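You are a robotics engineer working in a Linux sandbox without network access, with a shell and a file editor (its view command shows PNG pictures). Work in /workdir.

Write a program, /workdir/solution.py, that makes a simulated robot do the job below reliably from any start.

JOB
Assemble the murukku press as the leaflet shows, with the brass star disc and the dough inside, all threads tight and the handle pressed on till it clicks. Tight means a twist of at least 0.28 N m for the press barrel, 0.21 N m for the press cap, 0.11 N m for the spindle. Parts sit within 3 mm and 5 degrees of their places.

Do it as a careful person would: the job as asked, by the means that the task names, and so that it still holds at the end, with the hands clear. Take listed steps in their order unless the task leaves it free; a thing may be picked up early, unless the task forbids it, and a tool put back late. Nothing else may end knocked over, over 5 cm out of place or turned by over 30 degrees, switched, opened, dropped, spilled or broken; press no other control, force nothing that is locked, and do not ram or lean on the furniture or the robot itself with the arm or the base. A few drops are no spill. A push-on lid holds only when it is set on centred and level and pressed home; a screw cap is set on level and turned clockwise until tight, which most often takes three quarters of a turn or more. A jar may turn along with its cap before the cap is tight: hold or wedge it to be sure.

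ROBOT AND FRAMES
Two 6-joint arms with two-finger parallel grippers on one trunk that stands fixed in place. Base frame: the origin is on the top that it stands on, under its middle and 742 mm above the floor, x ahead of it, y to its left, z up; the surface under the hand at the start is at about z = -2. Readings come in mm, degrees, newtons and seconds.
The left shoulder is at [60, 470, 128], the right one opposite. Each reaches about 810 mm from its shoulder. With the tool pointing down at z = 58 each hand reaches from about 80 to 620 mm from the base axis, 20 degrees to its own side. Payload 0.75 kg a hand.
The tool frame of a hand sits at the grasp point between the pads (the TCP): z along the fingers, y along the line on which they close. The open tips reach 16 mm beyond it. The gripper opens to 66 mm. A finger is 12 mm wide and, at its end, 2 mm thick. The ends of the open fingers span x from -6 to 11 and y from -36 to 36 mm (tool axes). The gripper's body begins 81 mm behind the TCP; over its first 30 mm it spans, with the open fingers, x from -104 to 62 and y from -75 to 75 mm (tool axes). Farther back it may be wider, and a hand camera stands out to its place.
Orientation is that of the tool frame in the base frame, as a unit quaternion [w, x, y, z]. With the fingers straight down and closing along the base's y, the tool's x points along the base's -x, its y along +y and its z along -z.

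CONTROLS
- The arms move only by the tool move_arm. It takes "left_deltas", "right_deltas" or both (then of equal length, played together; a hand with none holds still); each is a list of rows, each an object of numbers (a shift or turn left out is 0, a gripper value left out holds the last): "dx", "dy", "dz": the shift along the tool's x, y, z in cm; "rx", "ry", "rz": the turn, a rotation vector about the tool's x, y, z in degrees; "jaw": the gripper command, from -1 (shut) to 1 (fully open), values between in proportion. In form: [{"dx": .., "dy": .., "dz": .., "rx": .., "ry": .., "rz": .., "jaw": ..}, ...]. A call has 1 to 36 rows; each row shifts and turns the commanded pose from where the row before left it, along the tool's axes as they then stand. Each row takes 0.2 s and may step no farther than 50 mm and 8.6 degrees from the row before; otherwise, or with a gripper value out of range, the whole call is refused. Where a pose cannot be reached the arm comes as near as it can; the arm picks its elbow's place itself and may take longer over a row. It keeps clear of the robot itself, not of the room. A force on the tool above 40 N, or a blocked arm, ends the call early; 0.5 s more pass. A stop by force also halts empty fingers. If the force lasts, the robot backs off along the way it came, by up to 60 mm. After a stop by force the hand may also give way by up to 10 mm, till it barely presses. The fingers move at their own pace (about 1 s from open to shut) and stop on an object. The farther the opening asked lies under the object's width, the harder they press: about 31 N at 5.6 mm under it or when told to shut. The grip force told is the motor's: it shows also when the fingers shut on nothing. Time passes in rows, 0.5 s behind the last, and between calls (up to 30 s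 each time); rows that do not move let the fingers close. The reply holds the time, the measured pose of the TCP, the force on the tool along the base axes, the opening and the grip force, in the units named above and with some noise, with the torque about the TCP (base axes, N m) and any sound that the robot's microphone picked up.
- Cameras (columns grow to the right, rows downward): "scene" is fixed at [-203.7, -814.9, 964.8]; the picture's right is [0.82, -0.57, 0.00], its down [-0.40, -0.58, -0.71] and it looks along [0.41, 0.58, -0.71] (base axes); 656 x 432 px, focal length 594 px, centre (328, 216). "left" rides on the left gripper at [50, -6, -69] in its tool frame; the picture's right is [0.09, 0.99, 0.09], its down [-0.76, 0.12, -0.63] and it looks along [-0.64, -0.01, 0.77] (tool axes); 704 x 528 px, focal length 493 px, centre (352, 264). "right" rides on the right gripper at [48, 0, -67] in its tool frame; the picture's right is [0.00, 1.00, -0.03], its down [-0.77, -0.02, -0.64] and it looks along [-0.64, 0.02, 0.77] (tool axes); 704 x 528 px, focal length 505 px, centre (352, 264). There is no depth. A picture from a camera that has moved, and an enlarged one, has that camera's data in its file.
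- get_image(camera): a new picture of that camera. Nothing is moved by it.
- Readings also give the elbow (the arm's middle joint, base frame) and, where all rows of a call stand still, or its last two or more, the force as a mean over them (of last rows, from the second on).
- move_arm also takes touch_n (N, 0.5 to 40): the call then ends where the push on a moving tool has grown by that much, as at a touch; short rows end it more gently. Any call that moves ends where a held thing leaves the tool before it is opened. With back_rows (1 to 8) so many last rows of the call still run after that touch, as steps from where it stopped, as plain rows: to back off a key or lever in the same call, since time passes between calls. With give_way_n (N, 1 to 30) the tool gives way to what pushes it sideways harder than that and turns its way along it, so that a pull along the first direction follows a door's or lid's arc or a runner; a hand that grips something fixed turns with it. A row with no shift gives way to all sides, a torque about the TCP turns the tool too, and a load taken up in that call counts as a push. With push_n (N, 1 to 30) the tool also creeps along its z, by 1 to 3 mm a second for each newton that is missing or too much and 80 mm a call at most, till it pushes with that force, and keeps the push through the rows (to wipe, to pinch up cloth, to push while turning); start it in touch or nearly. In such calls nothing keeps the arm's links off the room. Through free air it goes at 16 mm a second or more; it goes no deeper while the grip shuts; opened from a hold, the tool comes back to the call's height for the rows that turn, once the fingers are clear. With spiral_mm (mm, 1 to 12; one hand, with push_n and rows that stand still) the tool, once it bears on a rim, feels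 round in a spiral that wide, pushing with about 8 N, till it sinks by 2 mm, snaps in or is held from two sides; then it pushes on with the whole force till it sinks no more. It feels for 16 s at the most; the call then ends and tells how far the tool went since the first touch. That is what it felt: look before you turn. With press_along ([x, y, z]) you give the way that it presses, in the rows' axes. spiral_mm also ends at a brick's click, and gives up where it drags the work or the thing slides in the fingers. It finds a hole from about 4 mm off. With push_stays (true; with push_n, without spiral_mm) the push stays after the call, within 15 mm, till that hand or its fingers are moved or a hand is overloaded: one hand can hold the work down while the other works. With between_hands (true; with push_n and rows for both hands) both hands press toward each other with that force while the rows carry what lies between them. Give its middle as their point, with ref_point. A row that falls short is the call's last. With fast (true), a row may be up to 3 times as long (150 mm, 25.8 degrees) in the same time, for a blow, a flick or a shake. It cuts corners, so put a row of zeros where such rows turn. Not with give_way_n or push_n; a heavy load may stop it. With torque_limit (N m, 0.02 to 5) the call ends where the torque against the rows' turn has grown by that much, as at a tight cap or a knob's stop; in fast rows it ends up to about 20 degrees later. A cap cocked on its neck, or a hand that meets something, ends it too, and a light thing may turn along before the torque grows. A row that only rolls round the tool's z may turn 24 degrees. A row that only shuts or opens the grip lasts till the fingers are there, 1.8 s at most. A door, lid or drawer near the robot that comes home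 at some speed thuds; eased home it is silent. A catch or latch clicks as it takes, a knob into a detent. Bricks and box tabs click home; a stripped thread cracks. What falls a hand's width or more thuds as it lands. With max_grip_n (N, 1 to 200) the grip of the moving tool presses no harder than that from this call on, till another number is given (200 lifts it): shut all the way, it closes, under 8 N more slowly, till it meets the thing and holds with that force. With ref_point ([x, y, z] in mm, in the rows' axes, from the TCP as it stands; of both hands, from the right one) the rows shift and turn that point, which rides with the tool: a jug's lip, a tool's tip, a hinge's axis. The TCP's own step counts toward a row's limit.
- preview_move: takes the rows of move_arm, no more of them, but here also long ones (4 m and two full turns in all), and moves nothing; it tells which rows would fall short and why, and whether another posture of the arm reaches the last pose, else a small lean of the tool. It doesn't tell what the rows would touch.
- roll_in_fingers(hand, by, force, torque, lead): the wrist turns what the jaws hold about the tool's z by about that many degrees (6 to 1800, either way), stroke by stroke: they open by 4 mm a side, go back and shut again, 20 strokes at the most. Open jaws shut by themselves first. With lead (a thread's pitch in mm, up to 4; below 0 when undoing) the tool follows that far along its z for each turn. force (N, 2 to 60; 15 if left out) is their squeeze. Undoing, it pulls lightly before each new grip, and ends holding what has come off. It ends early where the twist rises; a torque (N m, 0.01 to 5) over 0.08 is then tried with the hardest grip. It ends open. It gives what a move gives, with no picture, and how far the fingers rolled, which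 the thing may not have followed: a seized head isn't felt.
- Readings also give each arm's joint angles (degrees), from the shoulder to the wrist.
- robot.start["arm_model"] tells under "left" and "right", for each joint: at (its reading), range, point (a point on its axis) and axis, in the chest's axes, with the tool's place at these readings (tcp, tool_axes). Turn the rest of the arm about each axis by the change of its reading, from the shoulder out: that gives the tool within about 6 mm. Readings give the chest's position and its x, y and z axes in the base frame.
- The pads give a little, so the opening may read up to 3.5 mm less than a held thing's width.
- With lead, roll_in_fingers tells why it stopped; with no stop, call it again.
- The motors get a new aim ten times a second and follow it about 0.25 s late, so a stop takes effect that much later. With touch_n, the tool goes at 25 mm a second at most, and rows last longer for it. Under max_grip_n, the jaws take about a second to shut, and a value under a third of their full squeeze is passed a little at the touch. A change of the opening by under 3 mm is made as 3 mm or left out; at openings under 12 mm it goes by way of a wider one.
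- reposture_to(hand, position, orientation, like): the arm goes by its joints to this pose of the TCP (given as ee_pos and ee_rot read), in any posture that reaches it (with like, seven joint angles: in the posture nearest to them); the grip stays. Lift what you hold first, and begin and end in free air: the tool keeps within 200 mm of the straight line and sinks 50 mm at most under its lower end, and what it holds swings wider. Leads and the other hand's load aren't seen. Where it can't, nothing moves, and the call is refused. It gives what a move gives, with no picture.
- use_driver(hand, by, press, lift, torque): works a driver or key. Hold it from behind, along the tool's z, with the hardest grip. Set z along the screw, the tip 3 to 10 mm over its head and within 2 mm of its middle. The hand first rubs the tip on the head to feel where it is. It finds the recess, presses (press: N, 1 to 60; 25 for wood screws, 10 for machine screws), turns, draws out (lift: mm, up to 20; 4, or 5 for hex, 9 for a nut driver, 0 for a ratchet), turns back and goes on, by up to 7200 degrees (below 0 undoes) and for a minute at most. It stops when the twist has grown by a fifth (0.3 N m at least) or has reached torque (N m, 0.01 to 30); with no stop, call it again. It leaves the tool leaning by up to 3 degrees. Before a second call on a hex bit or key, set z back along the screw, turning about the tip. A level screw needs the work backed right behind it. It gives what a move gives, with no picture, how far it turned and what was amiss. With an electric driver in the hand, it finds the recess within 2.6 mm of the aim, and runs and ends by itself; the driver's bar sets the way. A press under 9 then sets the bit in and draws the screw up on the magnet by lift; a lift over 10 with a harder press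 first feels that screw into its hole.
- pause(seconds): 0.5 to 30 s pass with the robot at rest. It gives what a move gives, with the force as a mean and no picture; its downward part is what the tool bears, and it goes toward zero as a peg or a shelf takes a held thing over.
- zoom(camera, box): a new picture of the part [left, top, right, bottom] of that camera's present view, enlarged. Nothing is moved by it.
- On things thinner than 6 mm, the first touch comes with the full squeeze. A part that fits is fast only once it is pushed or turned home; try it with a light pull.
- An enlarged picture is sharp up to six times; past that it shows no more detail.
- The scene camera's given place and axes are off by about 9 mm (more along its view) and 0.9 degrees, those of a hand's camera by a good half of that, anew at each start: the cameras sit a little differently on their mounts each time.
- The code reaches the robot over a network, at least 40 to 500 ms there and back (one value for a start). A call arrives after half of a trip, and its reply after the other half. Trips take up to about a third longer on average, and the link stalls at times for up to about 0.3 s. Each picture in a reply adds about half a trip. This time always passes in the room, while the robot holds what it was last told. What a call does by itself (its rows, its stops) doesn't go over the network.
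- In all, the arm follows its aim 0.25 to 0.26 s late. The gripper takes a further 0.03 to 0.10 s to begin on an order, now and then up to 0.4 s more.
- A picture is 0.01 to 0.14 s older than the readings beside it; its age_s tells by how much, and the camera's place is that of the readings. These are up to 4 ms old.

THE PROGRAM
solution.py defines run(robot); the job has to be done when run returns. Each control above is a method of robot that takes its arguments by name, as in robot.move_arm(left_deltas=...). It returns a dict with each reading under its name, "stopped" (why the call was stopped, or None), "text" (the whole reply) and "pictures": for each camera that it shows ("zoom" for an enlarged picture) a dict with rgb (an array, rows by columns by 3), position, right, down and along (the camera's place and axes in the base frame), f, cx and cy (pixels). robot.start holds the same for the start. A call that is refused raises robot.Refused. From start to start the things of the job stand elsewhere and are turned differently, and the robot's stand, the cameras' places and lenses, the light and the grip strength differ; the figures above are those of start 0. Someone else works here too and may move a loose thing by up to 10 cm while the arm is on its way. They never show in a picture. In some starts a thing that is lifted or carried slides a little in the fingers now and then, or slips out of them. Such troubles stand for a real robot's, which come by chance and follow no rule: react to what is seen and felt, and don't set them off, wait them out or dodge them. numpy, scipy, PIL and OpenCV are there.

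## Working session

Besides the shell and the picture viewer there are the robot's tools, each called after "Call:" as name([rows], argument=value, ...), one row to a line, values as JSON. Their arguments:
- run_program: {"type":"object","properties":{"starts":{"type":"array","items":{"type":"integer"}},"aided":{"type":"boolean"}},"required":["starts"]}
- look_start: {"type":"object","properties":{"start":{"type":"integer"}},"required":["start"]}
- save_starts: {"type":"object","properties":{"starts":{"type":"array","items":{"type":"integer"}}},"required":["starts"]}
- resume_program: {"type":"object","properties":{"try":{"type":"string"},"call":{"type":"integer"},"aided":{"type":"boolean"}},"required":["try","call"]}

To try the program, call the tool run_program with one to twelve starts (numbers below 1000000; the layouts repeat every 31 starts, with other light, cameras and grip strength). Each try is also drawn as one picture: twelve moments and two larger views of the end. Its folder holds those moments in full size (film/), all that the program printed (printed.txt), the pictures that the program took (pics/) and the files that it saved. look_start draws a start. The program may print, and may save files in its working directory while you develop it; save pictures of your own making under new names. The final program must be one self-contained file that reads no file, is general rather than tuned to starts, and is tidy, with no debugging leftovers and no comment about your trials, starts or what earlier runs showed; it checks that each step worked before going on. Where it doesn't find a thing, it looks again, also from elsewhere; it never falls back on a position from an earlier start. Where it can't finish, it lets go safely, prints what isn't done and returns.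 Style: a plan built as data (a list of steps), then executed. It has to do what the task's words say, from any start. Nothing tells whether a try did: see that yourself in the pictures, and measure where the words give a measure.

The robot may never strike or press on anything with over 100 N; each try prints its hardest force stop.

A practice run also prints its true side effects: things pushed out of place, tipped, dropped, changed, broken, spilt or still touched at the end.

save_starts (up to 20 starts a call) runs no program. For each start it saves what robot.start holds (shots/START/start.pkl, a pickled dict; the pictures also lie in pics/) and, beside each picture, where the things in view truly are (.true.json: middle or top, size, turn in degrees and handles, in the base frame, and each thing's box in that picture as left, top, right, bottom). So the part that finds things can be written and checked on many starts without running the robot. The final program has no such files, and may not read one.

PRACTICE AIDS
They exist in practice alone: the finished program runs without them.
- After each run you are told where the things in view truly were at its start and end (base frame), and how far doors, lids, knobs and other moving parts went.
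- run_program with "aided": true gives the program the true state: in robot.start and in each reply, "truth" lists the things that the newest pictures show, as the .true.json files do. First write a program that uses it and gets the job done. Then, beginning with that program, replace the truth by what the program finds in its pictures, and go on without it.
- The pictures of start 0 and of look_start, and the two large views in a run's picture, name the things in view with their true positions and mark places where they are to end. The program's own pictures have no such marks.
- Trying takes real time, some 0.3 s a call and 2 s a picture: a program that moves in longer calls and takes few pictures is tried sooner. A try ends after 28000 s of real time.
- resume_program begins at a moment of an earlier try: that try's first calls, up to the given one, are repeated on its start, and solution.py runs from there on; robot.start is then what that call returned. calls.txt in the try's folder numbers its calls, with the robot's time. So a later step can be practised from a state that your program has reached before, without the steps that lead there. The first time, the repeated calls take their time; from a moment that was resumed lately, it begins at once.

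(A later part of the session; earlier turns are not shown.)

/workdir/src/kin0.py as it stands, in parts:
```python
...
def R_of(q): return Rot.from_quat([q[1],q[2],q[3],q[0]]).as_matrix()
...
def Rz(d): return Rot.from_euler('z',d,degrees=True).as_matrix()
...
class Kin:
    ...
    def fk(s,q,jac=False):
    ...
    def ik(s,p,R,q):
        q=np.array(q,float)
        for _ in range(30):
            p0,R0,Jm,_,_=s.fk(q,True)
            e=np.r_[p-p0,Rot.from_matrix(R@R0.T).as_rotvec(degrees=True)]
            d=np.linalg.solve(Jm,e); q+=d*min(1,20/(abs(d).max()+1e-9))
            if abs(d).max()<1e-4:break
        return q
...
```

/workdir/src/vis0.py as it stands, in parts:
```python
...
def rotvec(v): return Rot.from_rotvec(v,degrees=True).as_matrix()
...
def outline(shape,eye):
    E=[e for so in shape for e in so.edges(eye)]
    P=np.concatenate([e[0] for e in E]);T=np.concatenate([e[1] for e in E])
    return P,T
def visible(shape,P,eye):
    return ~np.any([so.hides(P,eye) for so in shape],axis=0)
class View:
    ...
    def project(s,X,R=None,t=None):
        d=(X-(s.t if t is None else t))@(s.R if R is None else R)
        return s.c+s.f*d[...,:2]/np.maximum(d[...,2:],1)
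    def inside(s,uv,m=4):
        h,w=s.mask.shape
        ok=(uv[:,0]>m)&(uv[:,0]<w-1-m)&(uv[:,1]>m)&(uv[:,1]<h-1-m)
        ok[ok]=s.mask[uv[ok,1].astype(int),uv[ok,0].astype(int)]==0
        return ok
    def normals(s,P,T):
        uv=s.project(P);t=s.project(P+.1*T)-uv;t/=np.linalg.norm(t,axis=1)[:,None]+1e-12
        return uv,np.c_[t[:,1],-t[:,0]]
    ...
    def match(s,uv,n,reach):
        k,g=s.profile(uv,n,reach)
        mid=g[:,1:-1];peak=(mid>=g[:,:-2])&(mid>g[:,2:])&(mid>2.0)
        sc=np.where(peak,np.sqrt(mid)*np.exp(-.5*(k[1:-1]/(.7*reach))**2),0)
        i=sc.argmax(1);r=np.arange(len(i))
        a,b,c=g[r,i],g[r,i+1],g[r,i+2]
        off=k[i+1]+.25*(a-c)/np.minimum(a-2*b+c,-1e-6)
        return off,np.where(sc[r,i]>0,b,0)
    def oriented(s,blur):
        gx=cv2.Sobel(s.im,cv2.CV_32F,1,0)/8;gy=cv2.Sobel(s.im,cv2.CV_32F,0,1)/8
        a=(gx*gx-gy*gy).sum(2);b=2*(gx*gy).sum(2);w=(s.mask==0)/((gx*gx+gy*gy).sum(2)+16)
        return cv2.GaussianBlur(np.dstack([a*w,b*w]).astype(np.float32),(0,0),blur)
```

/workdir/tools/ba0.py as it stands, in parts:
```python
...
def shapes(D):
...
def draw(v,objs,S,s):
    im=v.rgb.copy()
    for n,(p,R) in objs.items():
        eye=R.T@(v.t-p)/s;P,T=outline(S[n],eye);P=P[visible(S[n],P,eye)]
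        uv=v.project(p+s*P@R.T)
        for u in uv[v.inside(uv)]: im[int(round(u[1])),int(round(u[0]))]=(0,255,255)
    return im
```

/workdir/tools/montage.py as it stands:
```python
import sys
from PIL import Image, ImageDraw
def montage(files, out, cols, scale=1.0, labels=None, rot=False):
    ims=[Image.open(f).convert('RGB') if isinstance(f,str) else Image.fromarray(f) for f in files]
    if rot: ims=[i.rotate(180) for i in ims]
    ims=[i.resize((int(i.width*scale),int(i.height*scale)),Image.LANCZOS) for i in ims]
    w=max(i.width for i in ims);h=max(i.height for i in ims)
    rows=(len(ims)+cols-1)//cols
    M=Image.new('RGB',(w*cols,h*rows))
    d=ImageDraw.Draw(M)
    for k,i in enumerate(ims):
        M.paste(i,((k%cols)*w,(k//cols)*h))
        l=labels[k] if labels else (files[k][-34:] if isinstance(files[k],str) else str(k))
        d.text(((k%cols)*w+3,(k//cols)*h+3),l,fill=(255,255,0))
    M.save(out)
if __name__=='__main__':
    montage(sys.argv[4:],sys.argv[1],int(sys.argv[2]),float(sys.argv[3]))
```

View /workdir/tmp/m.png

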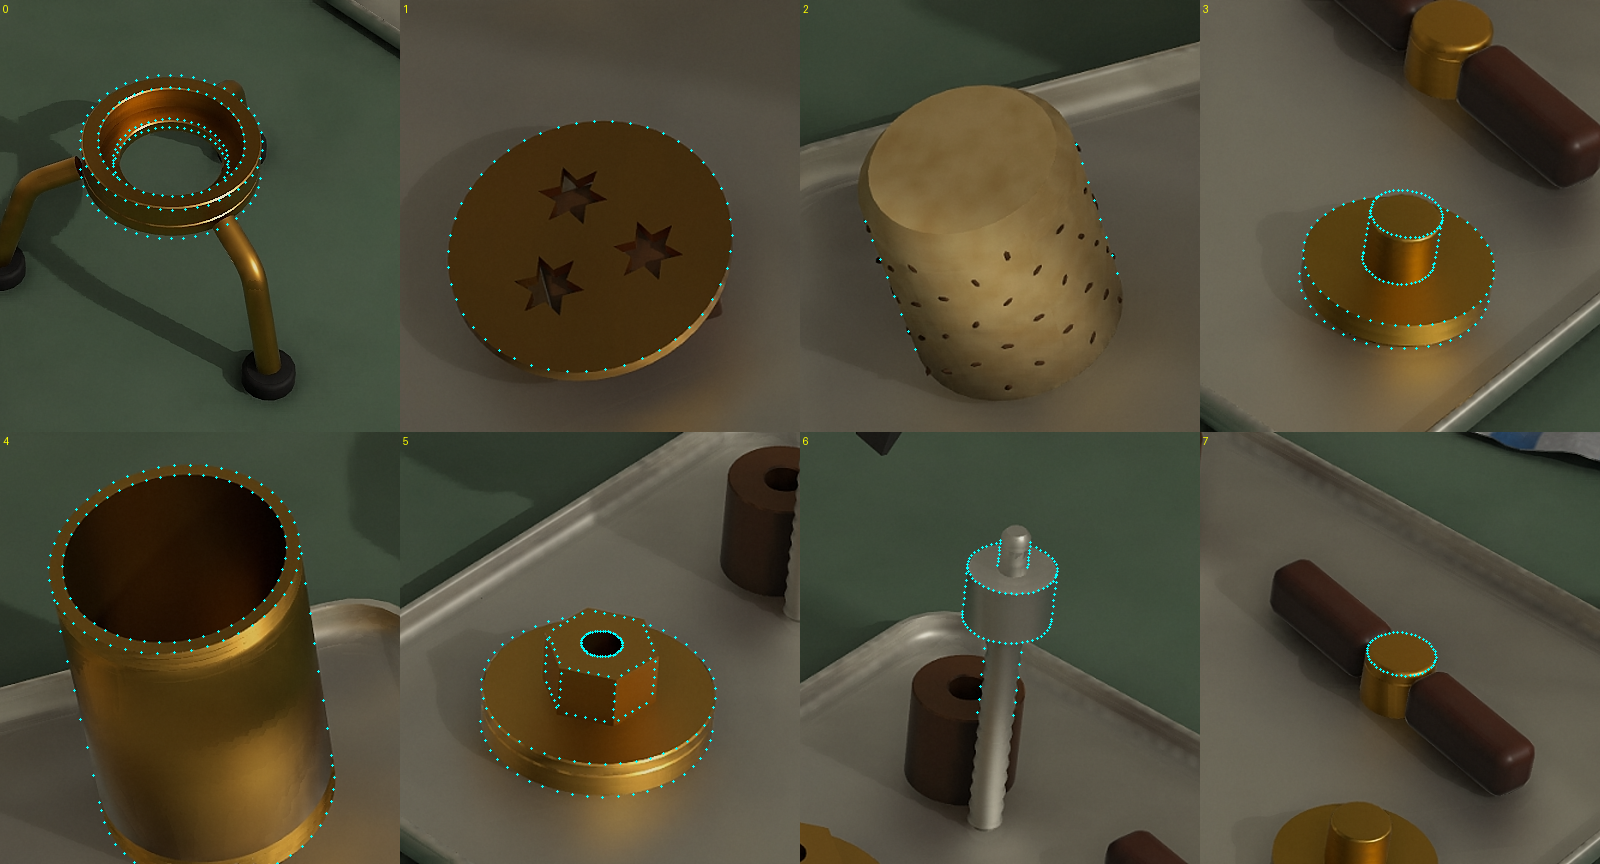

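```bash
cd /workdir; cat > tools/fing.py <<'E'
exec(open('/workdir/tools/ba0.py').read())
F0=np.array([6,-6,2.0,11,-11,0,24.,0,0,0.])
def finger_lines(F,op,sg):
    xn,xf,t0,xn1,xf1,y1,t1,dx,dz,dy=F
    y=lambda a:sg*(op/2+a+dy)
    A=np.array([[xn,y(0),16],[xf,y(0),16],[xf,y(t0),16],[xn1,y(y1),-20],[xf1,y(t1),-20]])+[dx,0,dz]
    out=[]
    for a,b,n in((A[0],A[1],10),(A[1],A[2],2),(A[0],A[3],14),(A[2],A[4],14)):
        f=((np.arange(n)+.8)/(n+.6))[:,None];out.append((a+f*(b-a),np.tile((b-a)/np.linalg.norm(b-a),(n,1))))
    return np.concatenate([o[0] for o in out]),np.concatenate([o[1] for o in out])
def both(F,op):
    a,b=finger_lines(F,op,1),finger_lines(F,op,-1);return np.r_[a[0],b[0]],np.r_[a[1],b[1]]
def toolview(o,h):
    v=View(o['pictures'][h]);R=R_of(o[h+'_ee_rot']);v.R=R.T@v.R;v.t=R.T@(v.t-o[h+'_ee_pos']);v.op=o[h+'_opening'];v.R0,v.t0=v.R.copy(),v.t.copy();return v
def coarse(vs,F):
    g=np.stack(np.meshgrid(*[np.arange(-12,12.1,1.)]*2,np.arange(-20,20.1,2)),-1).reshape(-1,3)@vs[0].R.T
    sc=0
    for v in vs:
        P,T=both(F,v.op);uv,n=v.normals(P,T);O=v.oriented(3)
        u=v.project(P[None]-g[:,None]).astype(np.float32)
        r=cv2.remap(O,u[...,0],u[...,1],cv2.INTER_LINEAR)
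        sc=sc+(r*np.c_[n[:,0]**2-n[:,1]**2,2*n[:,0]*n[:,1]]).sum((1,2))
    return g[sc.argmax()]
def fit(groups,F,free):
    X=[np.r_[coarse(vs,F),0,0,0] for vs in groups];F=F.copy()
    for reach in(20,10,5,3,2):
        M=[]
        for vs,x in zip(groups,X):
            for v in vs:
                v.t=v.t0+x[:3];v.R=rotvec(x[3:])@v.R0
                uv,n=v.normals(*both(F,v.op));off,w=v.match(uv,n,reach);v.m=(uv+off[:,None]*n,n,(w>0)*v.inside(uv))
        def res(z):
            G=F.copy();G[free]=z[:len(free)];r=[]
            for vs,x in zip(groups,z[len(free):].reshape(-1,6)):
                for v in vs:
                    r.append(((v.project(both(G,v.op)[0],rotvec(x[3:])@v.R0,v.t0+x[:3])-v.m[0])*v.m[1]).sum(1)*v.m[2]/(reach/4))
                r.append(x/[10,10,10,.6,.6,.6])
            return np.concatenate(r)
        so=least_squares(res,np.r_[F[free],np.ravel(X)],loss='soft_l1');z=so.x
        F[free]=z[:len(free)];X=z[len(free):].reshape(-1,6)
    return F,X,np.median(abs(so.fun))*.5
if __name__=='__main__':
    groups=[]
    for run in ['005_start2','005_start11']:
        L=pickle.load(open(f'runs/{run}/log.pkl','rb'))
        for h in('left','right'):
            groups.append([toolview(o,h) for o in L[1:] if o['tag']=='jaw' and h in o['pictures'] and o[h+'_opening']>10])
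    F,X,e=fit(groups,F0,[1,2,3,4,5,6,9]);print(F,'\n',X,e)
    F,X,e=fit(groups,F,[1,2,3,4,5,6,9]);print(F,'\n',X,e)
    ims=[]
    for vs in groups[1:3]:
        v=vs[0];im=v.rgb.copy()
        for u in v.project(both(F,v.op)[0]): cv2.circle(im,tuple(np.round(u).astype(int)),1,(0,255,255),-1)
        ims.append(im)
    montage(ims,'tmp/m.png',2)
    A=[]
    for s in range(40):
        d=pickle.load(open(f'shots/{s}/start.pkl','rb'))
        for h in('left','right'):
            v=toolview(d,h);_,X,e=fit([[v]],F,[]);A.append(np.r_[X[0],X[0,:3]@v.R,e,v.t])
    A=np.array(A);print(np.median(A,0),A.mean(0),A.std(0),abs(A).max(0),sep='\n')
E
python3 tools/fing.py
```

```text
[  6.    -1.67  -0.77   3.52 -17.3    0.71  29.72   0.     0.     0.58] 
 [[-20.53  -0.91 -10.     0.04  13.66  -0.12]
 [ 11.75  -1.34   8.82   1.29  -1.48   0.64]
 [ 10.4    2.57   2.36   0.33  -0.64   0.91]
 [-11.9    2.13  -2.08   0.47  14.29   0.05]] 0.0
[   6.      3.83   -0.1    15.42 -133.44   -2.01  158.56    0.      0.      0.2 ] 
 [[ 9.77  1.08 11.15  2.52 -4.47 -1.23]
 [ 2.83 -0.45  5.01 -0.59  0.29 -1.1 ]
 [ 4.85 -1.93 -2.01 -0.91  1.54 -1.69]
 [-0.35  2.09  5.25  1.79  0.1  -0.17]] 0.0
[  1.2   -1.64  -4.84   0.04   0.54   0.13  -1.53   3.72  -4.12   0.01  50.38  -2.39 -71.34]
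[  1.    -2.16  -4.88   0.09   0.77   0.1   -2.11   2.02  -4.66   0.03  51.3   -1.97 -71.7 ]
[8.13 6.92 8.32 1.75 1.72 1.1  6.82 7.3  9.08 0.05 9.14 7.81 8.07]
[17.99 22.11 23.26  6.41  6.47  2.92 21.09 19.89 19.94  0.28 71.94 26.26 90.18]
```

View /workdir/tmp/m.png

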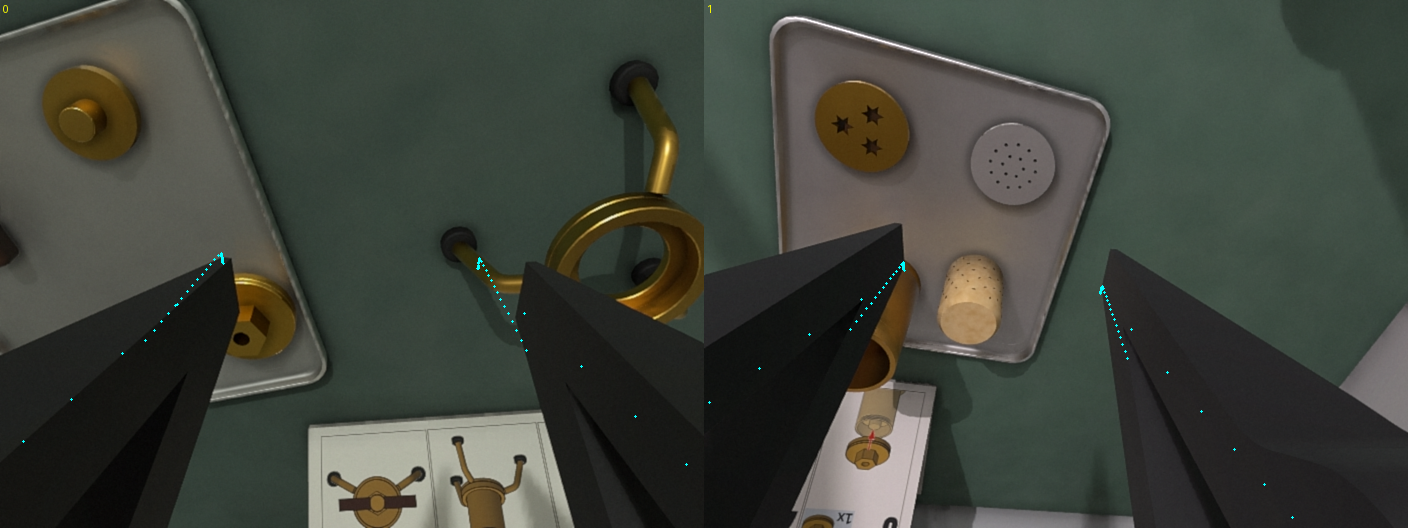

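```bash
cd /workdir; sed -i 's/F0=np.array(\[6,-6,2.0,11,-11,0,24.,0,0,0.\])/F0=np.array([-6,6,2.0,-12,12,0,18.,0,0,0.])/' tools/fing.py; python3 tools/fing.py
```

```text
[ -6.     4.05   1.59 -19.09  10.91   3.64  18.1    0.     0.    -0.09] 
 [[-8.99 -1.38  1.84 -0.2  -0.08 -0.26]
 [-4.21 -2.39 15.64  0.7   0.01  0.22]
 [-4.43  0.83  0.45  0.07 -0.25 -0.4 ]
 [-2.25  0.92 10.66  0.04 -0.35 -0.12]] 0.20664956625203387
[ -6.     3.53   1.79 -18.99   8.27   3.43  22.18   0.     0.    -0.04] 
 [[-9.68 -1.11  1.25 -0.11  0.5  -0.12]
 [-2.57  6.51  3.3   2.11  1.34  3.38]
 [-3.82  3.2   0.52  0.51 -0.54  1.5 ]
 [-2.52  0.77 10.35  0.01 -0.29 -0.23]] 0.16076450388017166
[ -5.77  -1.84  -0.22  -0.06   0.44  -0.09  -1.89   4.48   3.71   0.44  44.8   -0.8  -66.89]
[ -5.77  -1.32  -0.2   -0.06   0.42  -0.07  -1.35   4.75   3.17   0.44  44.44  -1.07 -67.12]
[4.19 2.99 6.02 0.69 0.55 0.64 2.99 3.93 6.24 0.17 4.87 5.51 6.12]
[17.91  6.47 18.55  4.03  1.89  4.06  6.44 14.09 17.4   0.79 55.85 13.14 85.93]
```

View /workdir/tmp/m.png

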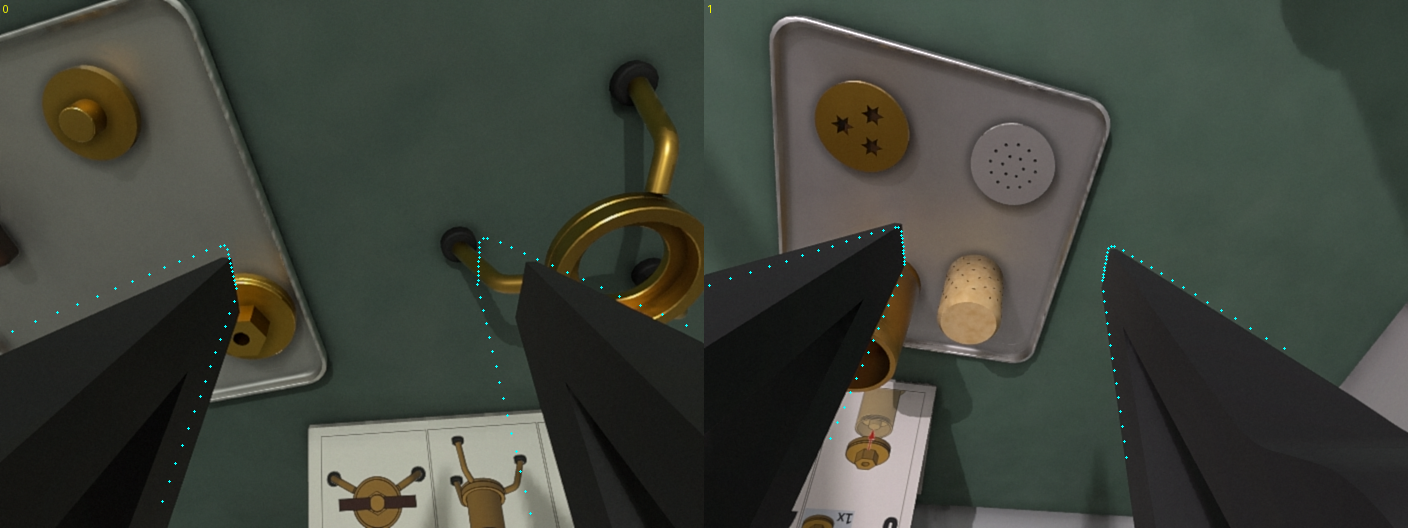

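```bash
cd /workdir; python3 - <<'E'
import re
s=open('tools/fing.py').read()
s=s.replace("F0=np.array([-6,6,2.0,-12,12,0,18.,0,0,0.])","F0=np.array([-5,5,1.5,-16,13,1,18.,0,0,0.])")
s=s.replace("    for v in vs:\n        P,T=both(F,v.op)","    for v in vs:\n        v.t,v.R=v.t0,v.R0\n        P,T=both(F,v.op)")
s=s.replace("    ims=[]\n    for vs in groups[1:3]:","""    more=[]
    for s in range(40):
        d=pickle.load(open(f'shots/{s}/start.pkl','rb'))
        for h in('left','right'):
            v=toolview(d,h);_,X,e=fit([[v]],F,[])
            if e<.5 and len(more)<24: more.append([v])
    F,X,e=fit(groups+more,F,[1,2,3,4,5,6,9]);print(len(more),F,'\\n',X[:4],e)
    ims=[]
    for vs in groups[1:3]:""")
open('tools/fing.py','w').write(s)
E
time python3 tools/fing.py
```

```text
[ -5.     5.06   1.59 -18.09  11.91   3.64  18.1    0.     0.    -0.09] 
 [[-7.99 -1.38  1.84 -0.2  -0.08 -0.26]
 [-3.21 -2.4  15.64  0.7   0.01  0.22]
 [-3.43  0.83  0.45  0.07 -0.25 -0.4 ]
 [-1.25  0.91 10.66  0.04 -0.35 -0.12]] 0.20409570772017116
[ -5.     5.05   1.59 -18.09  11.9    3.64  18.11   0.     0.    -0.09] 
 [[-8.   -1.38  1.84 -0.2  -0.08 -0.26]
 [-3.22 -2.4  15.63  0.7   0.01  0.21]
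 [-3.44  0.84  0.45  0.07 -0.24 -0.4 ]
 [-1.25  0.91 10.65  0.04 -0.35 -0.12]] 0.21246895967132612
24 [ -5.     5.05   1.6  -18.    12.1    3.64  17.91   0.     0.    -0.09] 
 [[-7.78 -1.38  1.95 -0.2  -0.23 -0.26]
 [-3.06 -2.4  15.73  0.69 -0.13  0.22]
 [-3.19  0.84  0.6   0.07 -0.42 -0.39]
 [-1.08  0.88 10.75  0.02 -0.47 -0.13]] 0.09651509974491854
[ -4.03  -1.79   0.8   -0.01  -0.14  -0.02  -1.83   2.46   3.34   0.07  46.72  -0.53 -66.08]
[ -3.81  -1.19   0.83  -0.    -0.11   0.01  -1.22   2.58   2.94   0.08  46.42  -0.98 -66.03]
[4.18 2.81 5.31 0.38 0.33 0.4  2.81 3.61 5.69 0.02 4.74 5.48 5.42]
[16.77  6.77 15.51  0.83  0.82  0.96  6.22 11.99 15.76  0.15 56.66 13.38 76.7 ]
real	0m48.921s
user	0m55.748s
sys	0m1.896s
```

View /workdir/tmp/m.png

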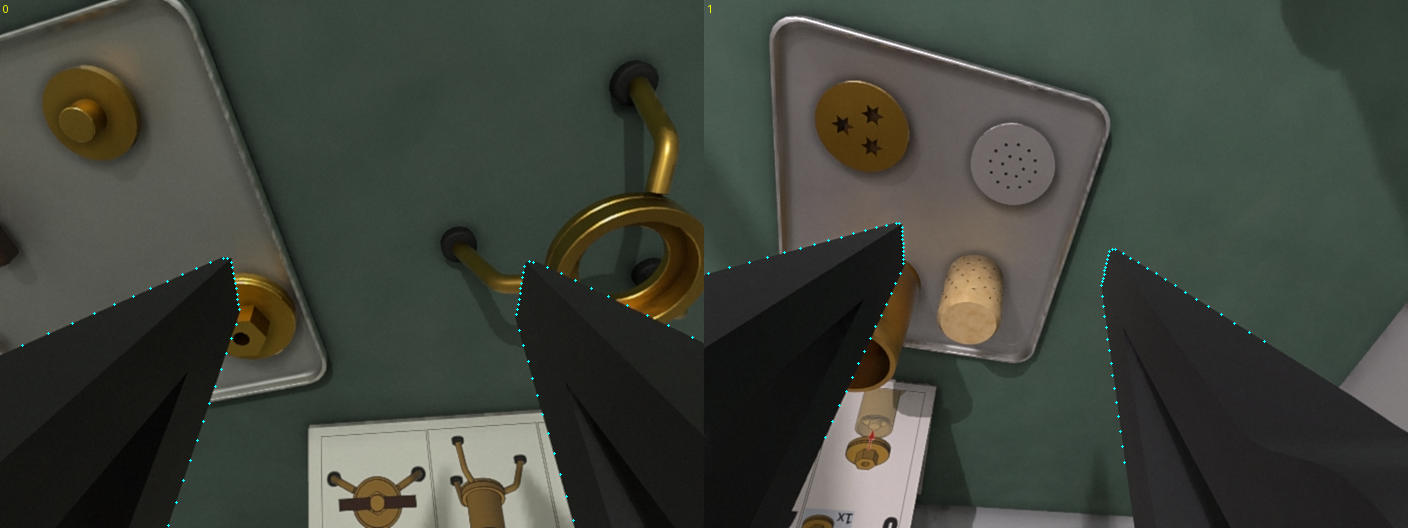

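```bash
cd /workdir; cat > tools/ba1.py <<'E'
__name__='x'
exec(open('/workdir/tools/fing.py').read())
FF=np.array([-5,5.05,1.6,-18,12.1,3.64,17.91,0,0,-0.09])
def fmask(v,tv,op):
    for sg in(1,-1):
        pts=[]
        for z in(16,-42):
            f=(16-z)/36
            for x in(-5-13*f,5+7.1*f):
                for y in(0+(3.6*f if x<0 else 0),1.6+16.3*f): pts.append([x,sg*(op/2+y),z])
        uv=tv.project(np.array(pts));cv2.fillConvexPoly(v.mask,cv2.convexHull(uv.astype(np.int32)),1)
    v.mask=cv2.dilate(v.mask,np.ones((11,11),np.uint8))
def collect(v,objs,S,s):
    out={}
    for n,(p,R) in objs.items():
        if (p-v.t)@v.R[:,2]<50: continue
        eye=R.T@(v.t-p)/s;P,T=outline(S[n],eye);W=p+s*P@R.T
        k=v.inside(v.project(W))
        if k.sum()<10: continue
        for m,(p2,R2) in objs.items():
            k&=visible(S[m],(W-p2)@R2/s,R2.T@(v.t-p2)/s)
        if k.sum()>=10: out[n]=(k,W[k],T[k]@R.T)
    return out
def load(run,s):
    L=pickle.load(open(f'runs/{run}/log.pkl','rb'))
    T={t['name']:t for t in L[0]['truth']};S=shapes(D)
    objs={n:(np.array([*T[n]['centre'][:2],T[n]['foot_top_z'][0]]),Rz(T[n]['yaw'])) for n in S}
    p,R=objs['press tripod'];objs['press tripod']=(p+R@[0,-18.3*s*SG,0],R)
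    mount={};views=[]
    for h in('left','right'):
        g=[toolview(o,h) for o in L[1:] if o['tag']=='jaw' and h in o['pictures'] and o[h+'_opening']>10]
        fit([g],FF,[]);mount[h]=g[0]
    for o in L[1:]:
        if o['tag']!='jaw':
          for h,p in o['pictures'].items():
            v=View(p);m=mount[h];fmask(v,m,66);v.h=h;v.o=o
            v.Rt=v.R@m.R0.T;v.pt=v.t-v.Rt@m.t0
            v.R=v.Rt@m.R;v.t=v.pt+v.Rt@m.t;v.R0,v.t0=v.R.copy(),v.t.copy();views.append(v)
    return L,objs,mount,views
SG=1
def align(v,objs,S,s):
    for span,step,blur in((8,.5,4),(1.5,.25,2)):
        c=collect(v,objs,S,s)
        if not c: return 0
        W=np.concatenate([x[1] for x in c.values()])[::2];T=np.concatenate([x[2] for x in c.values()])[::2]
        uv,n=v.normals(W,T);O=v.oriented(blur)
        a=np.arange(-span,span+.01,step);g=np.stack(np.meshgrid(a,a,a[::2]),-1).reshape(-1,3)
        Rs=v.R@Rot.from_rotvec(g,degrees=True).as_matrix()
        u=v.project(W,Rs).astype(np.float32)
        sc=(cv2.remap(O,u[...,0],u[...,1],cv2.INTER_LINEAR)*np.c_[n[:,0]**2-n[:,1]**2,2*n[:,0]*n[:,1]]).sum((1,2))
        v.R=Rs[sc.argmax()]
    return sc.max()/len(W)
def bundle(sets,free,reaches):
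    keys=list(free)
    for reach in reaches:
        S=shapes(D);Sd=[shapes({**D,k:D[k]+.01}) for k in keys]
        idx={};N=len(keys)
        for i,st in enumerate(sets):
            idx[i,'s']=N;N+=1
            for n in st['objs']: idx[i,n]=N;N+=3
            for j,v in enumerate(st['views']): idx[i,j]=N;N+=6
        H=np.zeros((N,N));b=np.zeros(N);H[range(len(keys)),range(len(keys))]+=1;al=[]
        for i,st in enumerate(sets):
            s=st['s'];H[idx[i,'s'],idx[i,'s']]+=1/.002**2;b[idx[i,'s']]+=(st['s0']-s)/.002**2
            for n,(p,R) in st['objs'].items():
                k=idx[i,n];w=np.ones(3)/(.3 if reach<4 else .03)**2
                if n=='press tripod': w[:2]=.1
                H[range(k,k+3),range(k,k+3)]+=w;b[k:k+3]+=w*(st['p0'][n]-p)
            for j,v in enumerate(st['views']):
                kv=idx[i,j];w=1/np.array([10,10,10,4,4,4.])**2
                H[range(kv,kv+6),range(kv,kv+6)]+=w;b[kv:kv+6]+=w*np.r_[v.t0-v.t,Rot.from_matrix(v.R0@v.R.T).as_rotvec(degrees=True)]
                v.off=[np.zeros(0)]
                for n,(k,W,T) in collect(v,st['objs'],S,s).items():
                    p,R=st['objs'][n];uv,nn=v.normals(W,T);off,g=v.match(uv,nn,reach)
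                    d=(W-v.t)@v.R;G=(v.f/d[:,2:]*np.c_[nn,-(nn*d[:,:2]).sum(1)/d[:,2]])@v.R.T
                    eye=R.T@(v.t-p)/s
                    Jd=[((p+s*outline(sd[n],eye)[0][k]@R.T-W)*G).sum(1)/.01 if key[:2]==PRE[n] else 0*off for key,sd in zip(keys,Sd)]
                    Jm=np.column_stack(Jd+[((W-p)/s*G).sum(1),G,-G,-np.cross(W-v.t,G)*np.pi/180])
                    cols=np.r_[:len(keys),idx[i,'s'],idx[i,n]:idx[i,n]+3,kv:kv+6]
                    sg=max(reach/4,.4);w=(g>0)/(1+(off/sg)**2)/(2*sg)**2
                    H[np.ix_(cols,cols)]+=Jm.T@(Jm*w[:,None]);b[cols]+=Jm.T@(w*off);al.append(off[g>0]);v.off.append(np.where(g>0,off,9))
        C=np.linalg.inv(H);x=C@b
        for k,dx in zip(keys,x): D[k]+=dx
        for i,st in enumerate(sets):
            st['s']+=x[idx[i,'s']]
            for n,(p,R) in st['objs'].items(): st['objs'][n]=(p+x[idx[i,n]:][:3],R)
            for j,v in enumerate(st['views']):
                d=x[idx[i,j]:][:6];v.t=v.t+d[:3];v.R=rotvec(d[3:])@v.R;k=idx[i,j];v.C=C[k:k+6,k:k+6];v.H=H[k:k+6,k:k+6]
        print(reach,np.median(abs(np.concatenate(al))),[st['s'] for st in sets])
PRE={'star disc':'di','noodle disc':'di','dough roll':'d_','press barrel':'b_','piston':'p_','press cap':'c_','press tripod':'t_','spindle':'s_','wooden handle':'h_'}
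E
python3 - <<'E'
exec(open('/workdir/tools/ba1.py').read())
D.update(t_rl=22,t_ro=35.5)
sets=[]
for run,s in(('005_start2',.985),('005_start11',1.078)):
    L,objs,mount,views=load(run,s)
    print(np.array([align(v,{n:o for n,o in objs.items() if n!='press tripod'},shapes(D),s) for v in views]))
    sets.append(dict(L=L,objs=objs,p0={n:o[0] for n,o in objs.items()},views=views,s=s,s0=s,mount=mount))
bundle(sets,[],[10,8,6,6,4,4,3])
bundle(sets,[k for k in D if k not in('d_h','d_r2','d_h2','disc_h')],[3,3,2,2,2,1.5,1.5])
print({k:round(float(v),2) for k,v in D.items()})
for st in sets:
    print({n:(o[1].T@(o[0]-st['p0'][n])).round(1).tolist() for n,o in st['objs'].items()})
    print(np.array([np.mean(abs(np.concatenate(v.off))<.7) for v in st['views']]))
st=sets[1];montage([draw(v,st['objs'],shapes(D),st['s']) for v in st['views'][3::10]],'tmp/m.png',3,.9)
for st in sets:
    st['views']=[dict(h=v.h,o={k:x for k,x in v.o.items() if k not in('pictures','truth')},R=v.R,t=v.t,R0=v.R0,t0=v.t0,Rt=v.Rt,pt=v.pt,C=v.C,H=v.H,q=np.mean(abs(np.concatenate(v.off))<.7)) for v in st['views']]
    st['mount']={h:(m.R,m.t) for h,m in st['mount'].items()}
    for o in st['L']:o.pop('pictures')
pickle.dump(sets,open('tmp/ba.pkl','wb'))
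E
```

```text
[0.44 0.44 0.43 0.44 0.44 0.45 0.43 0.44 0.45 0.44 0.45 0.44 0.42 0.42 0.42 0.44 0.44 0.47 0.44 0.49 0.44 0.45 0.46 0.5  0.46 0.39 0.51 0.5  0.47 0.43 0.46 0.5  0.47 0.48 0.58 0.58 0.48 0.43 0.56
 0.58 0.55 0.59 0.59 0.51 0.46 0.58 0.5  0.51 0.53 0.53 0.62 0.51 0.48 0.56 0.57 0.59]
[0.49 0.48 0.47 0.46 0.48 0.48 0.48 0.47 0.48 0.52 0.49 0.49 0.43 0.48 0.46 0.43 0.44 0.44 0.44 0.47 0.42 0.48 0.45 0.5  0.46 0.39 0.52 0.43 0.43 0.4  0.5  0.45 0.46 0.53 0.56 0.65 0.57 0.59 0.57
 0.61 0.57 0.56 0.61 0.58 0.58 0.65 0.6  0.64 0.6  0.57 0.54 0.6  0.61 0.59 0.63 0.52]
10 1.2807947620749474 [np.float64(0.9811573842960306), np.float64(1.074827743337943)]
8 0.7941920161247253 [np.float64(0.9803624628164546), np.float64(1.0744642157137194)]
6 0.624561108648777 [np.float64(0.9801978647624531), np.float64(1.0746645091382414)]
6 0.5727180391550064 [np.float64(0.9801858327965699), np.float64(1.0749025863061428)]
4 0.516425964422524 [np.float64(0.9800238490497066), np.float64(1.075027269185246)]
4 0.4874050607904792 [np.float64(0.9799341709559231), np.float64(1.075027268902178)]
3 0.4652292765676975 [np.float64(0.9798481198739635), np.float64(1.0756331259456766)]
3 0.39768775552511215 [np.float64(0.9834465287439877), np.float64(1.0789577271371504)]
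3 0.26212213933467865 [np.float64(0.983838822186754), np.float64(1.078945851741397)]
2 0.2080354392528534 [np.float64(0.9839825367695054), np.float64(1.0788716094872242)]
2 0.18975387513637543 [np.float64(0.9841544529237014), np.float64(1.078731655715676)]
2 0.1807626634836197 [np.float64(0.9843450637322577), np.float64(1.0785522912235799)]
1.5 0.17160841822624207 [np.float64(0.9844348459960869), np.float64(1.078454159979533)]
1.5 0.16675979644060135 [np.float64(0.9844983502941494), np.float64(1.078368597472561)]
{'disc_r': 27.51, 'disc_h': 3.0, 'd_r': 21.43, 'd_h': 54.0, 'd_r2': 18.5, 'd_h2': 58.0, 'b_ri': 24.79, 'b_ro': 27.9, 'b_h': 85.18, 'p_r': 24.18, 'p_h': 7.07, 'p_r2': 8.9, 'p_h2': 21.65, 'c_r': 31.56, 'c_h': 11.26, 'c_hex': 16.09, 'c_h2': 27.14, 'c_ri': 5.22, 't_ro': 36.05, 't_ri': 28.88, 't_h': 76.26, 't_l': 65.07, 't_rl': 20.94, 't_b': 60.71, 's_r': 4.84, 's_hr': 11.79, 's_h0': 69.58, 's_h1': 85.59, 's_pr': 3.76, 'h_r': 10.68, 'h_h': 15.79}
{'star disc': [0.2, 0.2, -0.5], 'noodle disc': [0.0, 0.2, -0.1], 'dough roll': [-0.2, 0.0, -0.0], 'press barrel': [0.0, -0.0, 0.3], 'piston': [0.1, 0.1, 0.9], 'press cap': [0.2, -0.1, -0.4], 'press tripod': [-0.3, 0.1, -0.2], 'spindle': [0.2, 0.1, 0.1], 'wooden handle': [-0.1, 0.2, -0.1]}
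[0.92 0.74 0.65 0.91 0.72 0.91 0.93 0.73 0.9  0.92 0.7  0.92 0.84 0.83 0.88 0.79 0.84 0.83 0.84 0.76 0.8  0.86 0.78 0.79 0.8  0.86 0.86 0.91 0.89 0.6  0.88 0.87 0.85 0.89 0.94 0.96 0.85 0.95 0.91
 0.92 0.94 0.94 0.93 0.88 0.66 0.93 0.9  0.94 0.91 0.87 0.91 0.5  0.75 0.94 0.83 0.73]
{'star disc': [-0.2, -0.2, -0.5], 'noodle disc': [0.4, 0.0, 0.0], 'dough roll': [-0.1, -0.2, -0.0], 'press barrel': [-0.2, 0.2, 0.2], 'piston': [-0.1, 0.4, 1.0], 'press cap': [-0.0, 0.6, -0.8], 'press tripod': [-0.1, 0.3, 0.2], 'spindle': [-0.2, 0.1, -0.1], 'wooden handle': [-0.0, 0.1, 0.0]}
[0.54 0.91 0.58 0.93 0.93 0.59 0.91 0.93 0.93 0.92 0.6  0.92 0.89 0.92 0.93 0.84 0.9  0.91 0.93 0.89 0.87 0.93 0.85 0.87 0.9  0.9  0.85 0.92 0.91 0.93 0.88 0.93 0.92 0.92 0.96 0.96 0.95 0.7  0.92
 0.94 0.99 0.92 0.95 0.93 0.95 0.96 0.94 0.92 0.97 0.91 0.93 0.94 0.95 0.9  0.96 0.94]
```

View /workdir/tmp/m.png

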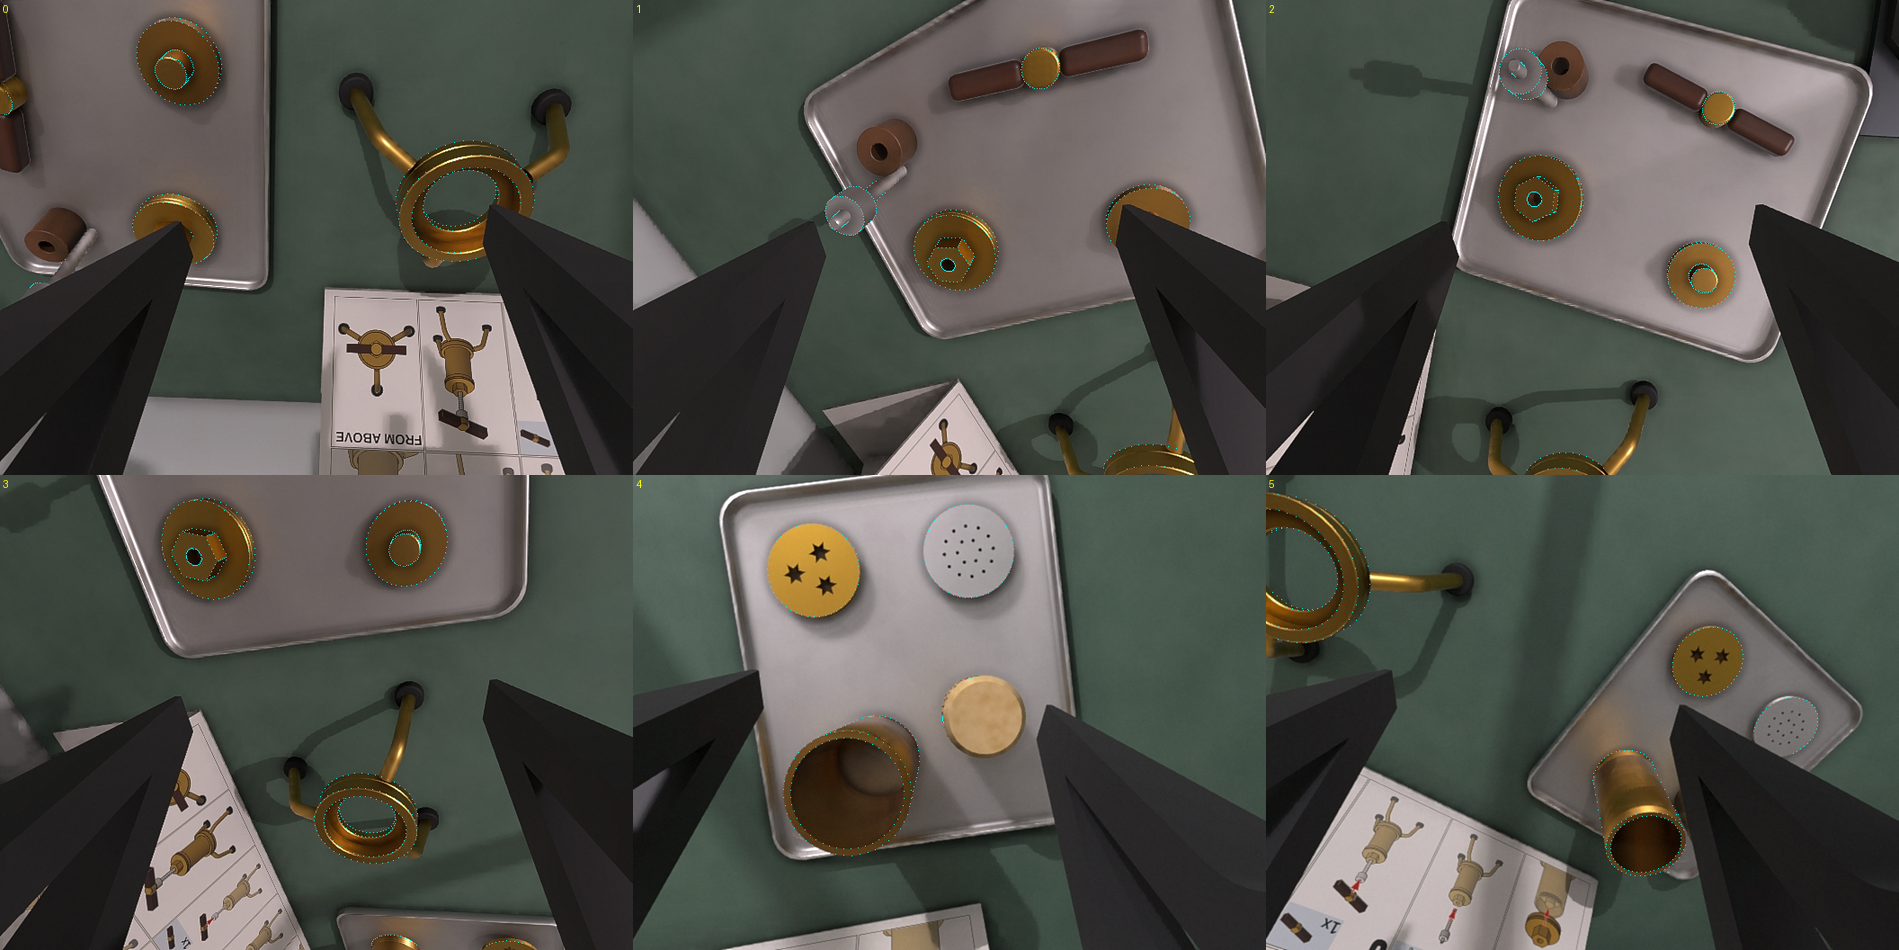

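```bash
cd /workdir; cat > tools/errm.py <<'E'
exec(open('/workdir/src/kin0.py').read())
np.set_printoptions(suppress=True,linewidth=220,precision=2)
sets=pickle.load(open('tmp/ba.pkl','rb'))
for st in sets:
    L=st['L'];K={h:Kin(L[0]['arm_model'][h]) for h in('left','right')}
    for h in('left','right'):
        rows=[]
        for v in st['views']:
            if v['h']!=h or v['q']<.8: continue
            o=v['o'];q=K[h].ik(v['pt'],v['Rt'],np.array(o[h+'_joint angles'])[J])
            i=[k for k,x in enumerate(L) if x['time']==o['time']][0]
            pp,Rp=np.array(L[i-1][h+'_ee_pos']),R_of(L[i-1][h+'_ee_rot'])
            p,R,Jm,ax,pt=K[h].fk(q,True)
            dq=np.linalg.solve(Jm,np.r_[p-pp,Rot.from_matrix(R@Rp.T).as_rotvec(degrees=True)])
            e=np.r_[v['t']-v['t0'],Rot.from_matrix(v['R']@v['R0'].T).as_rotvec(degrees=True)]
            Jc=np.r_[np.cross(ax,v['t0']-pt).T*np.pi/180,ax.T]
            coms=[(1,(pt[1]+pt[2])/2,.8),(2,(pt[2]+pt[4])/2,.75),(4,p-R@[0,0,110],.75)]
            g=np.array([sum(m*np.cross(c-pt[j],[0,0,-9.81e-3])@ax[j] for k,c,m in coms if k>=j) for j in range(6)])
            tip=p+R@[0,0,16]
            M=np.c_[np.r_[R,0*R],np.r_[np.cross(R.T,v['t0']-tip).T*np.pi/180,R]]
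            B=np.c_[np.r_[np.eye(3),0*R],np.r_[np.cross(np.eye(3),v['t0']-pt[0]).T*np.pi/180,np.eye(3)]]
            rows.append(dict(q=q,dq=dq,e=e,Jc=Jc,g=g,M=M,B=B,W=np.linalg.cholesky(np.linalg.inv(np.linalg.inv(v['H'])/4+np.diag([.15]*3+[.05]*3)**2)).T,tag=o['tag'],et=e[:3]+np.cross(np.radians(e[3:]),tip-v['t0']),arm=tip-v['t0']))
        print('==',h,len(rows),'tip err mean',np.mean([r['et'] for r in rows],0),np.std([r['et'] for r in rows],0),'rot',np.mean([r['e'][3:] for r in rows],0),np.std([r['e'][3:] for r in rows],0))
        blocks={'off':lambda r:r['Jc'],'mount':lambda r:r['M'],'grav':lambda r:(r['Jc']*r['g'])[:,1:5],'back':lambda r:r['Jc']*np.clip(r['dq'],-1,1),'gain':lambda r:r['Jc']*np.radians(r['q']-K[h].at),'base':lambda r:r['B'][:,:5]}
        for use in(['off'],['off','mount'],['off','mount','grav'],['off','mount','grav','back'],['off','mount','grav','back','gain','base']):
            As=[np.column_stack([blocks[b](r) for b in use]) for r in rows]
            A=np.concatenate([r['W']@a for r,a in zip(rows,As)]);y=np.concatenate([r['W']@r['e'] for r in rows])
            x=np.linalg.solve(A.T@A+np.eye(A.shape[1])/9,A.T@y)
            res=np.array([r['e']-a@x for r,a in zip(rows,As)])
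            k=0;txt=''
            for b in use:
                n=blocks[b](rows[0]).shape[1];txt+=f' {b}{x[k:k+n]}';k+=n
            print(f'chi {np.sqrt(np.mean((y-A@x)**2)):.2f}',res.std(0),txt)
E
python3 tools/errm.py
```

```text
== left 18 tip err mean [ 1.78 -0.37 -2.37] [2.06 3.22 2.56] rot [ 3.26 -3.2   2.19] [1.   0.81 0.54]
chi 4.57 [1.58 1.74 0.71 0.14 0.19 0.09]  off[ 1.97  0.08  0.05 -3.84 -0.69  4.05]
chi 2.53 [1.28 0.64 0.42 0.14 0.18 0.09]  off[ 1.84  0.29 -0.12 -4.   -0.75  1.97] mount[ 2.5  -1.59  0.2   0.03  0.02 -1.97]
chi 2.42 [1.21 0.69 0.31 0.14 0.19 0.09]  off[ 1.85  0.16 -1.81 -4.   -0.87  1.97] mount[ 2.28 -1.49  0.02  0.01 -0.03 -1.97] grav[ 0.02  0.55 -0.45 -0.83]
chi 2.34 [1.13 0.69 0.34 0.14 0.19 0.1 ]  off[ 1.87  0.12 -1.82 -3.98 -0.9   1.98] mount[ 2.36 -1.33 -0.09  0.   -0.07 -1.98] grav[ 0.04  0.55 -0.44 -1.09] back[-0.03 -0.03  0.01  0.01 -0.03  0.02]
chi 1.01 [0.49 0.32 0.2  0.06 0.1  0.07]  off[ 1.11  0.   -0.33 -3.86 -0.86  1.59] mount[ 2.76  0.07  0.73 -0.04  0.09 -1.59] grav[-0.01  0.17 -1.43 -0.11] back[-0.01  0.02  0.02 -0.   -0.01  0.02] gain[ 0.15  0.01 -0.17 -1.02 -0.04 -0.03] base[-1.84 -4.45  0.48  0.24 -0.19]
== right 23 tip err mean [-3.85  1.21 -1.14] [2.24 2.38 0.56] rot [ 1.74 -0.94 -0.13] [0.41 0.33 0.19]
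chi 8.33 [1.94 3.1  1.04 0.11 0.21 0.09]  off[ 0.23 -1.76  2.15  0.63 -2.37  0.39]
chi 2.29 [0.71 0.83 0.61 0.07 0.12 0.05]  off[ 0.12 -0.8   1.25  0.48 -2.26  0.13] mount[ 5.44  0.44 -0.58 -0.29 -0.1   0.14]
chi 1.65 [0.76 0.78 0.19 0.11 0.11 0.05]  off[ 0.14 -0.98  4.08  0.46 -2.13  0.14] mount[ 5.37  0.37  0.09 -0.29 -0.09  0.15] grav[ 0.03 -0.89  1.17  0.75]
chi 1.60 [0.77 0.76 0.2  0.11 0.11 0.05]  off[ 0.14 -0.96  4.09  0.47 -2.14  0.14] mount[ 5.4   0.37  0.03 -0.28 -0.09  0.15] grav[ 0.03 -0.89  1.01  0.71] back[-0.01  0.01  0.01 -0.04  0.    0.02]
chi 0.86 [0.55 0.32 0.14 0.06 0.1  0.03]  off[-0.05  0.21  0.67  0.41 -1.88  0.07] mount[ 4.04 -0.07 -0.17 -0.23 -0.04  0.07] grav[-0.09 -0.06 -0.96  0.67] back[-0.01  0.01  0.01 -0.01  0.   -0.01] gain[ 0.05  0.56  0.08 -0.64  0.33  0.06] base[-4.05 -0.59 -0.91  0.11  0.02]
== left 21 tip err mean [ 1.36  3.69 -0.76] [1.95 1.78 3.14] rot [ 3.51 -1.14 -2.44] [0.26 0.92 0.53]
chi 4.97 [1.03 1.59 1.42 0.07 0.12 0.09]  off[ 1.28  0.97 -1.3  -3.61  1.93 -1.38]
chi 4.04 [0.97 0.96 1.24 0.06 0.09 0.05]  off[ 1.18  1.08 -1.16 -3.73  1.64 -0.77] mount[ 2.09 -1.12 -1.05  0.06  0.1   0.76]
chi 2.49 [0.94 0.86 0.37 0.11 0.17 0.06]  off[ 1.21  1.69 -5.34 -3.77  1.56 -0.75] mount[ 1.94 -0.94 -2.08  0.08 -0.19  0.75] grav[-0.07  1.3  -1.55 -1.62]
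chi 2.18 [0.84 0.71 0.34 0.09 0.15 0.09]  off[ 1.26  1.6  -5.72 -3.81  1.62 -0.74] mount[ 2.06 -0.73 -2.14  0.11 -0.24  0.73] grav[-0.04  1.39 -1.63 -1.68] back[-0.07  0.02  0.11 -0.05  0.06  0.01]
chi 0.71 [0.3  0.18 0.13 0.03 0.06 0.04]  off[ 1.2   0.3  -0.6  -3.6   1.59 -0.76] mount[ 2.86 -0.26 -0.48  0.2  -0.03  0.76] grav[-0.01  0.14  0.47 -0.43] back[-0.01 -0.    0.   -0.02 -0.01  0.  ] gain[-0.08 -0.13 -0.17  0.32 -0.15 -0.04] base[ 4.7  -2.95 -0.33  0.19 -0.14]
== right 30 tip err mean [-1.43  2.73 -1.01] [1.22 3.47 1.1 ] rot [-0.76 -2.56 -1.51] [0.84 0.47 0.25]
chi 7.24 [1.17 2.76 1.06 0.18 0.21 0.05]  off[ 1.73 -0.71  0.86 -1.97 -1.55  3.3 ]
chi 3.39 [0.76 1.09 0.82 0.15 0.18 0.04]  off[ 1.4  -0.28  0.37 -2.03 -1.51  1.49] mount[ 3.63  2.27  0.65  0.04 -0.01  1.49]
chi 2.56 [0.62 1.02 0.33 0.2  0.09 0.03]  off[ 1.45 -0.86  0.85 -2.08 -1.36  1.51] mount[3.58 2.18 1.8  0.   0.11 1.51] grav[ 0.12 -0.2   1.44  0.29]
chi 2.53 [0.61 1.02 0.31 0.19 0.09 0.03]  off[ 1.45 -0.88  0.8  -2.08 -1.37  1.51] mount[3.6  2.19 1.77 0.01 0.1  1.51] grav[ 0.13 -0.18  1.42  0.26] back[-0.   -0.04 -0.02 -0.01 -0.03 -0.01]
chi 0.76 [0.34 0.32 0.16 0.06 0.06 0.02]  off[ 0.59 -1.1   0.35 -2.02 -1.32  1.09] mount[ 3.25  0.53 -0.6   0.09  0.03  1.09] grav[ 0.2  -0.22 -0.12  0.03] back[-0.01  0.01  0.01 -0.01  0.01 -0.  ] gain[ 0.06 -1.05 -0.04 -0.02 -0.02  0.03] base[-6.3   2.19 -2.4  -0.22  0.12]
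```

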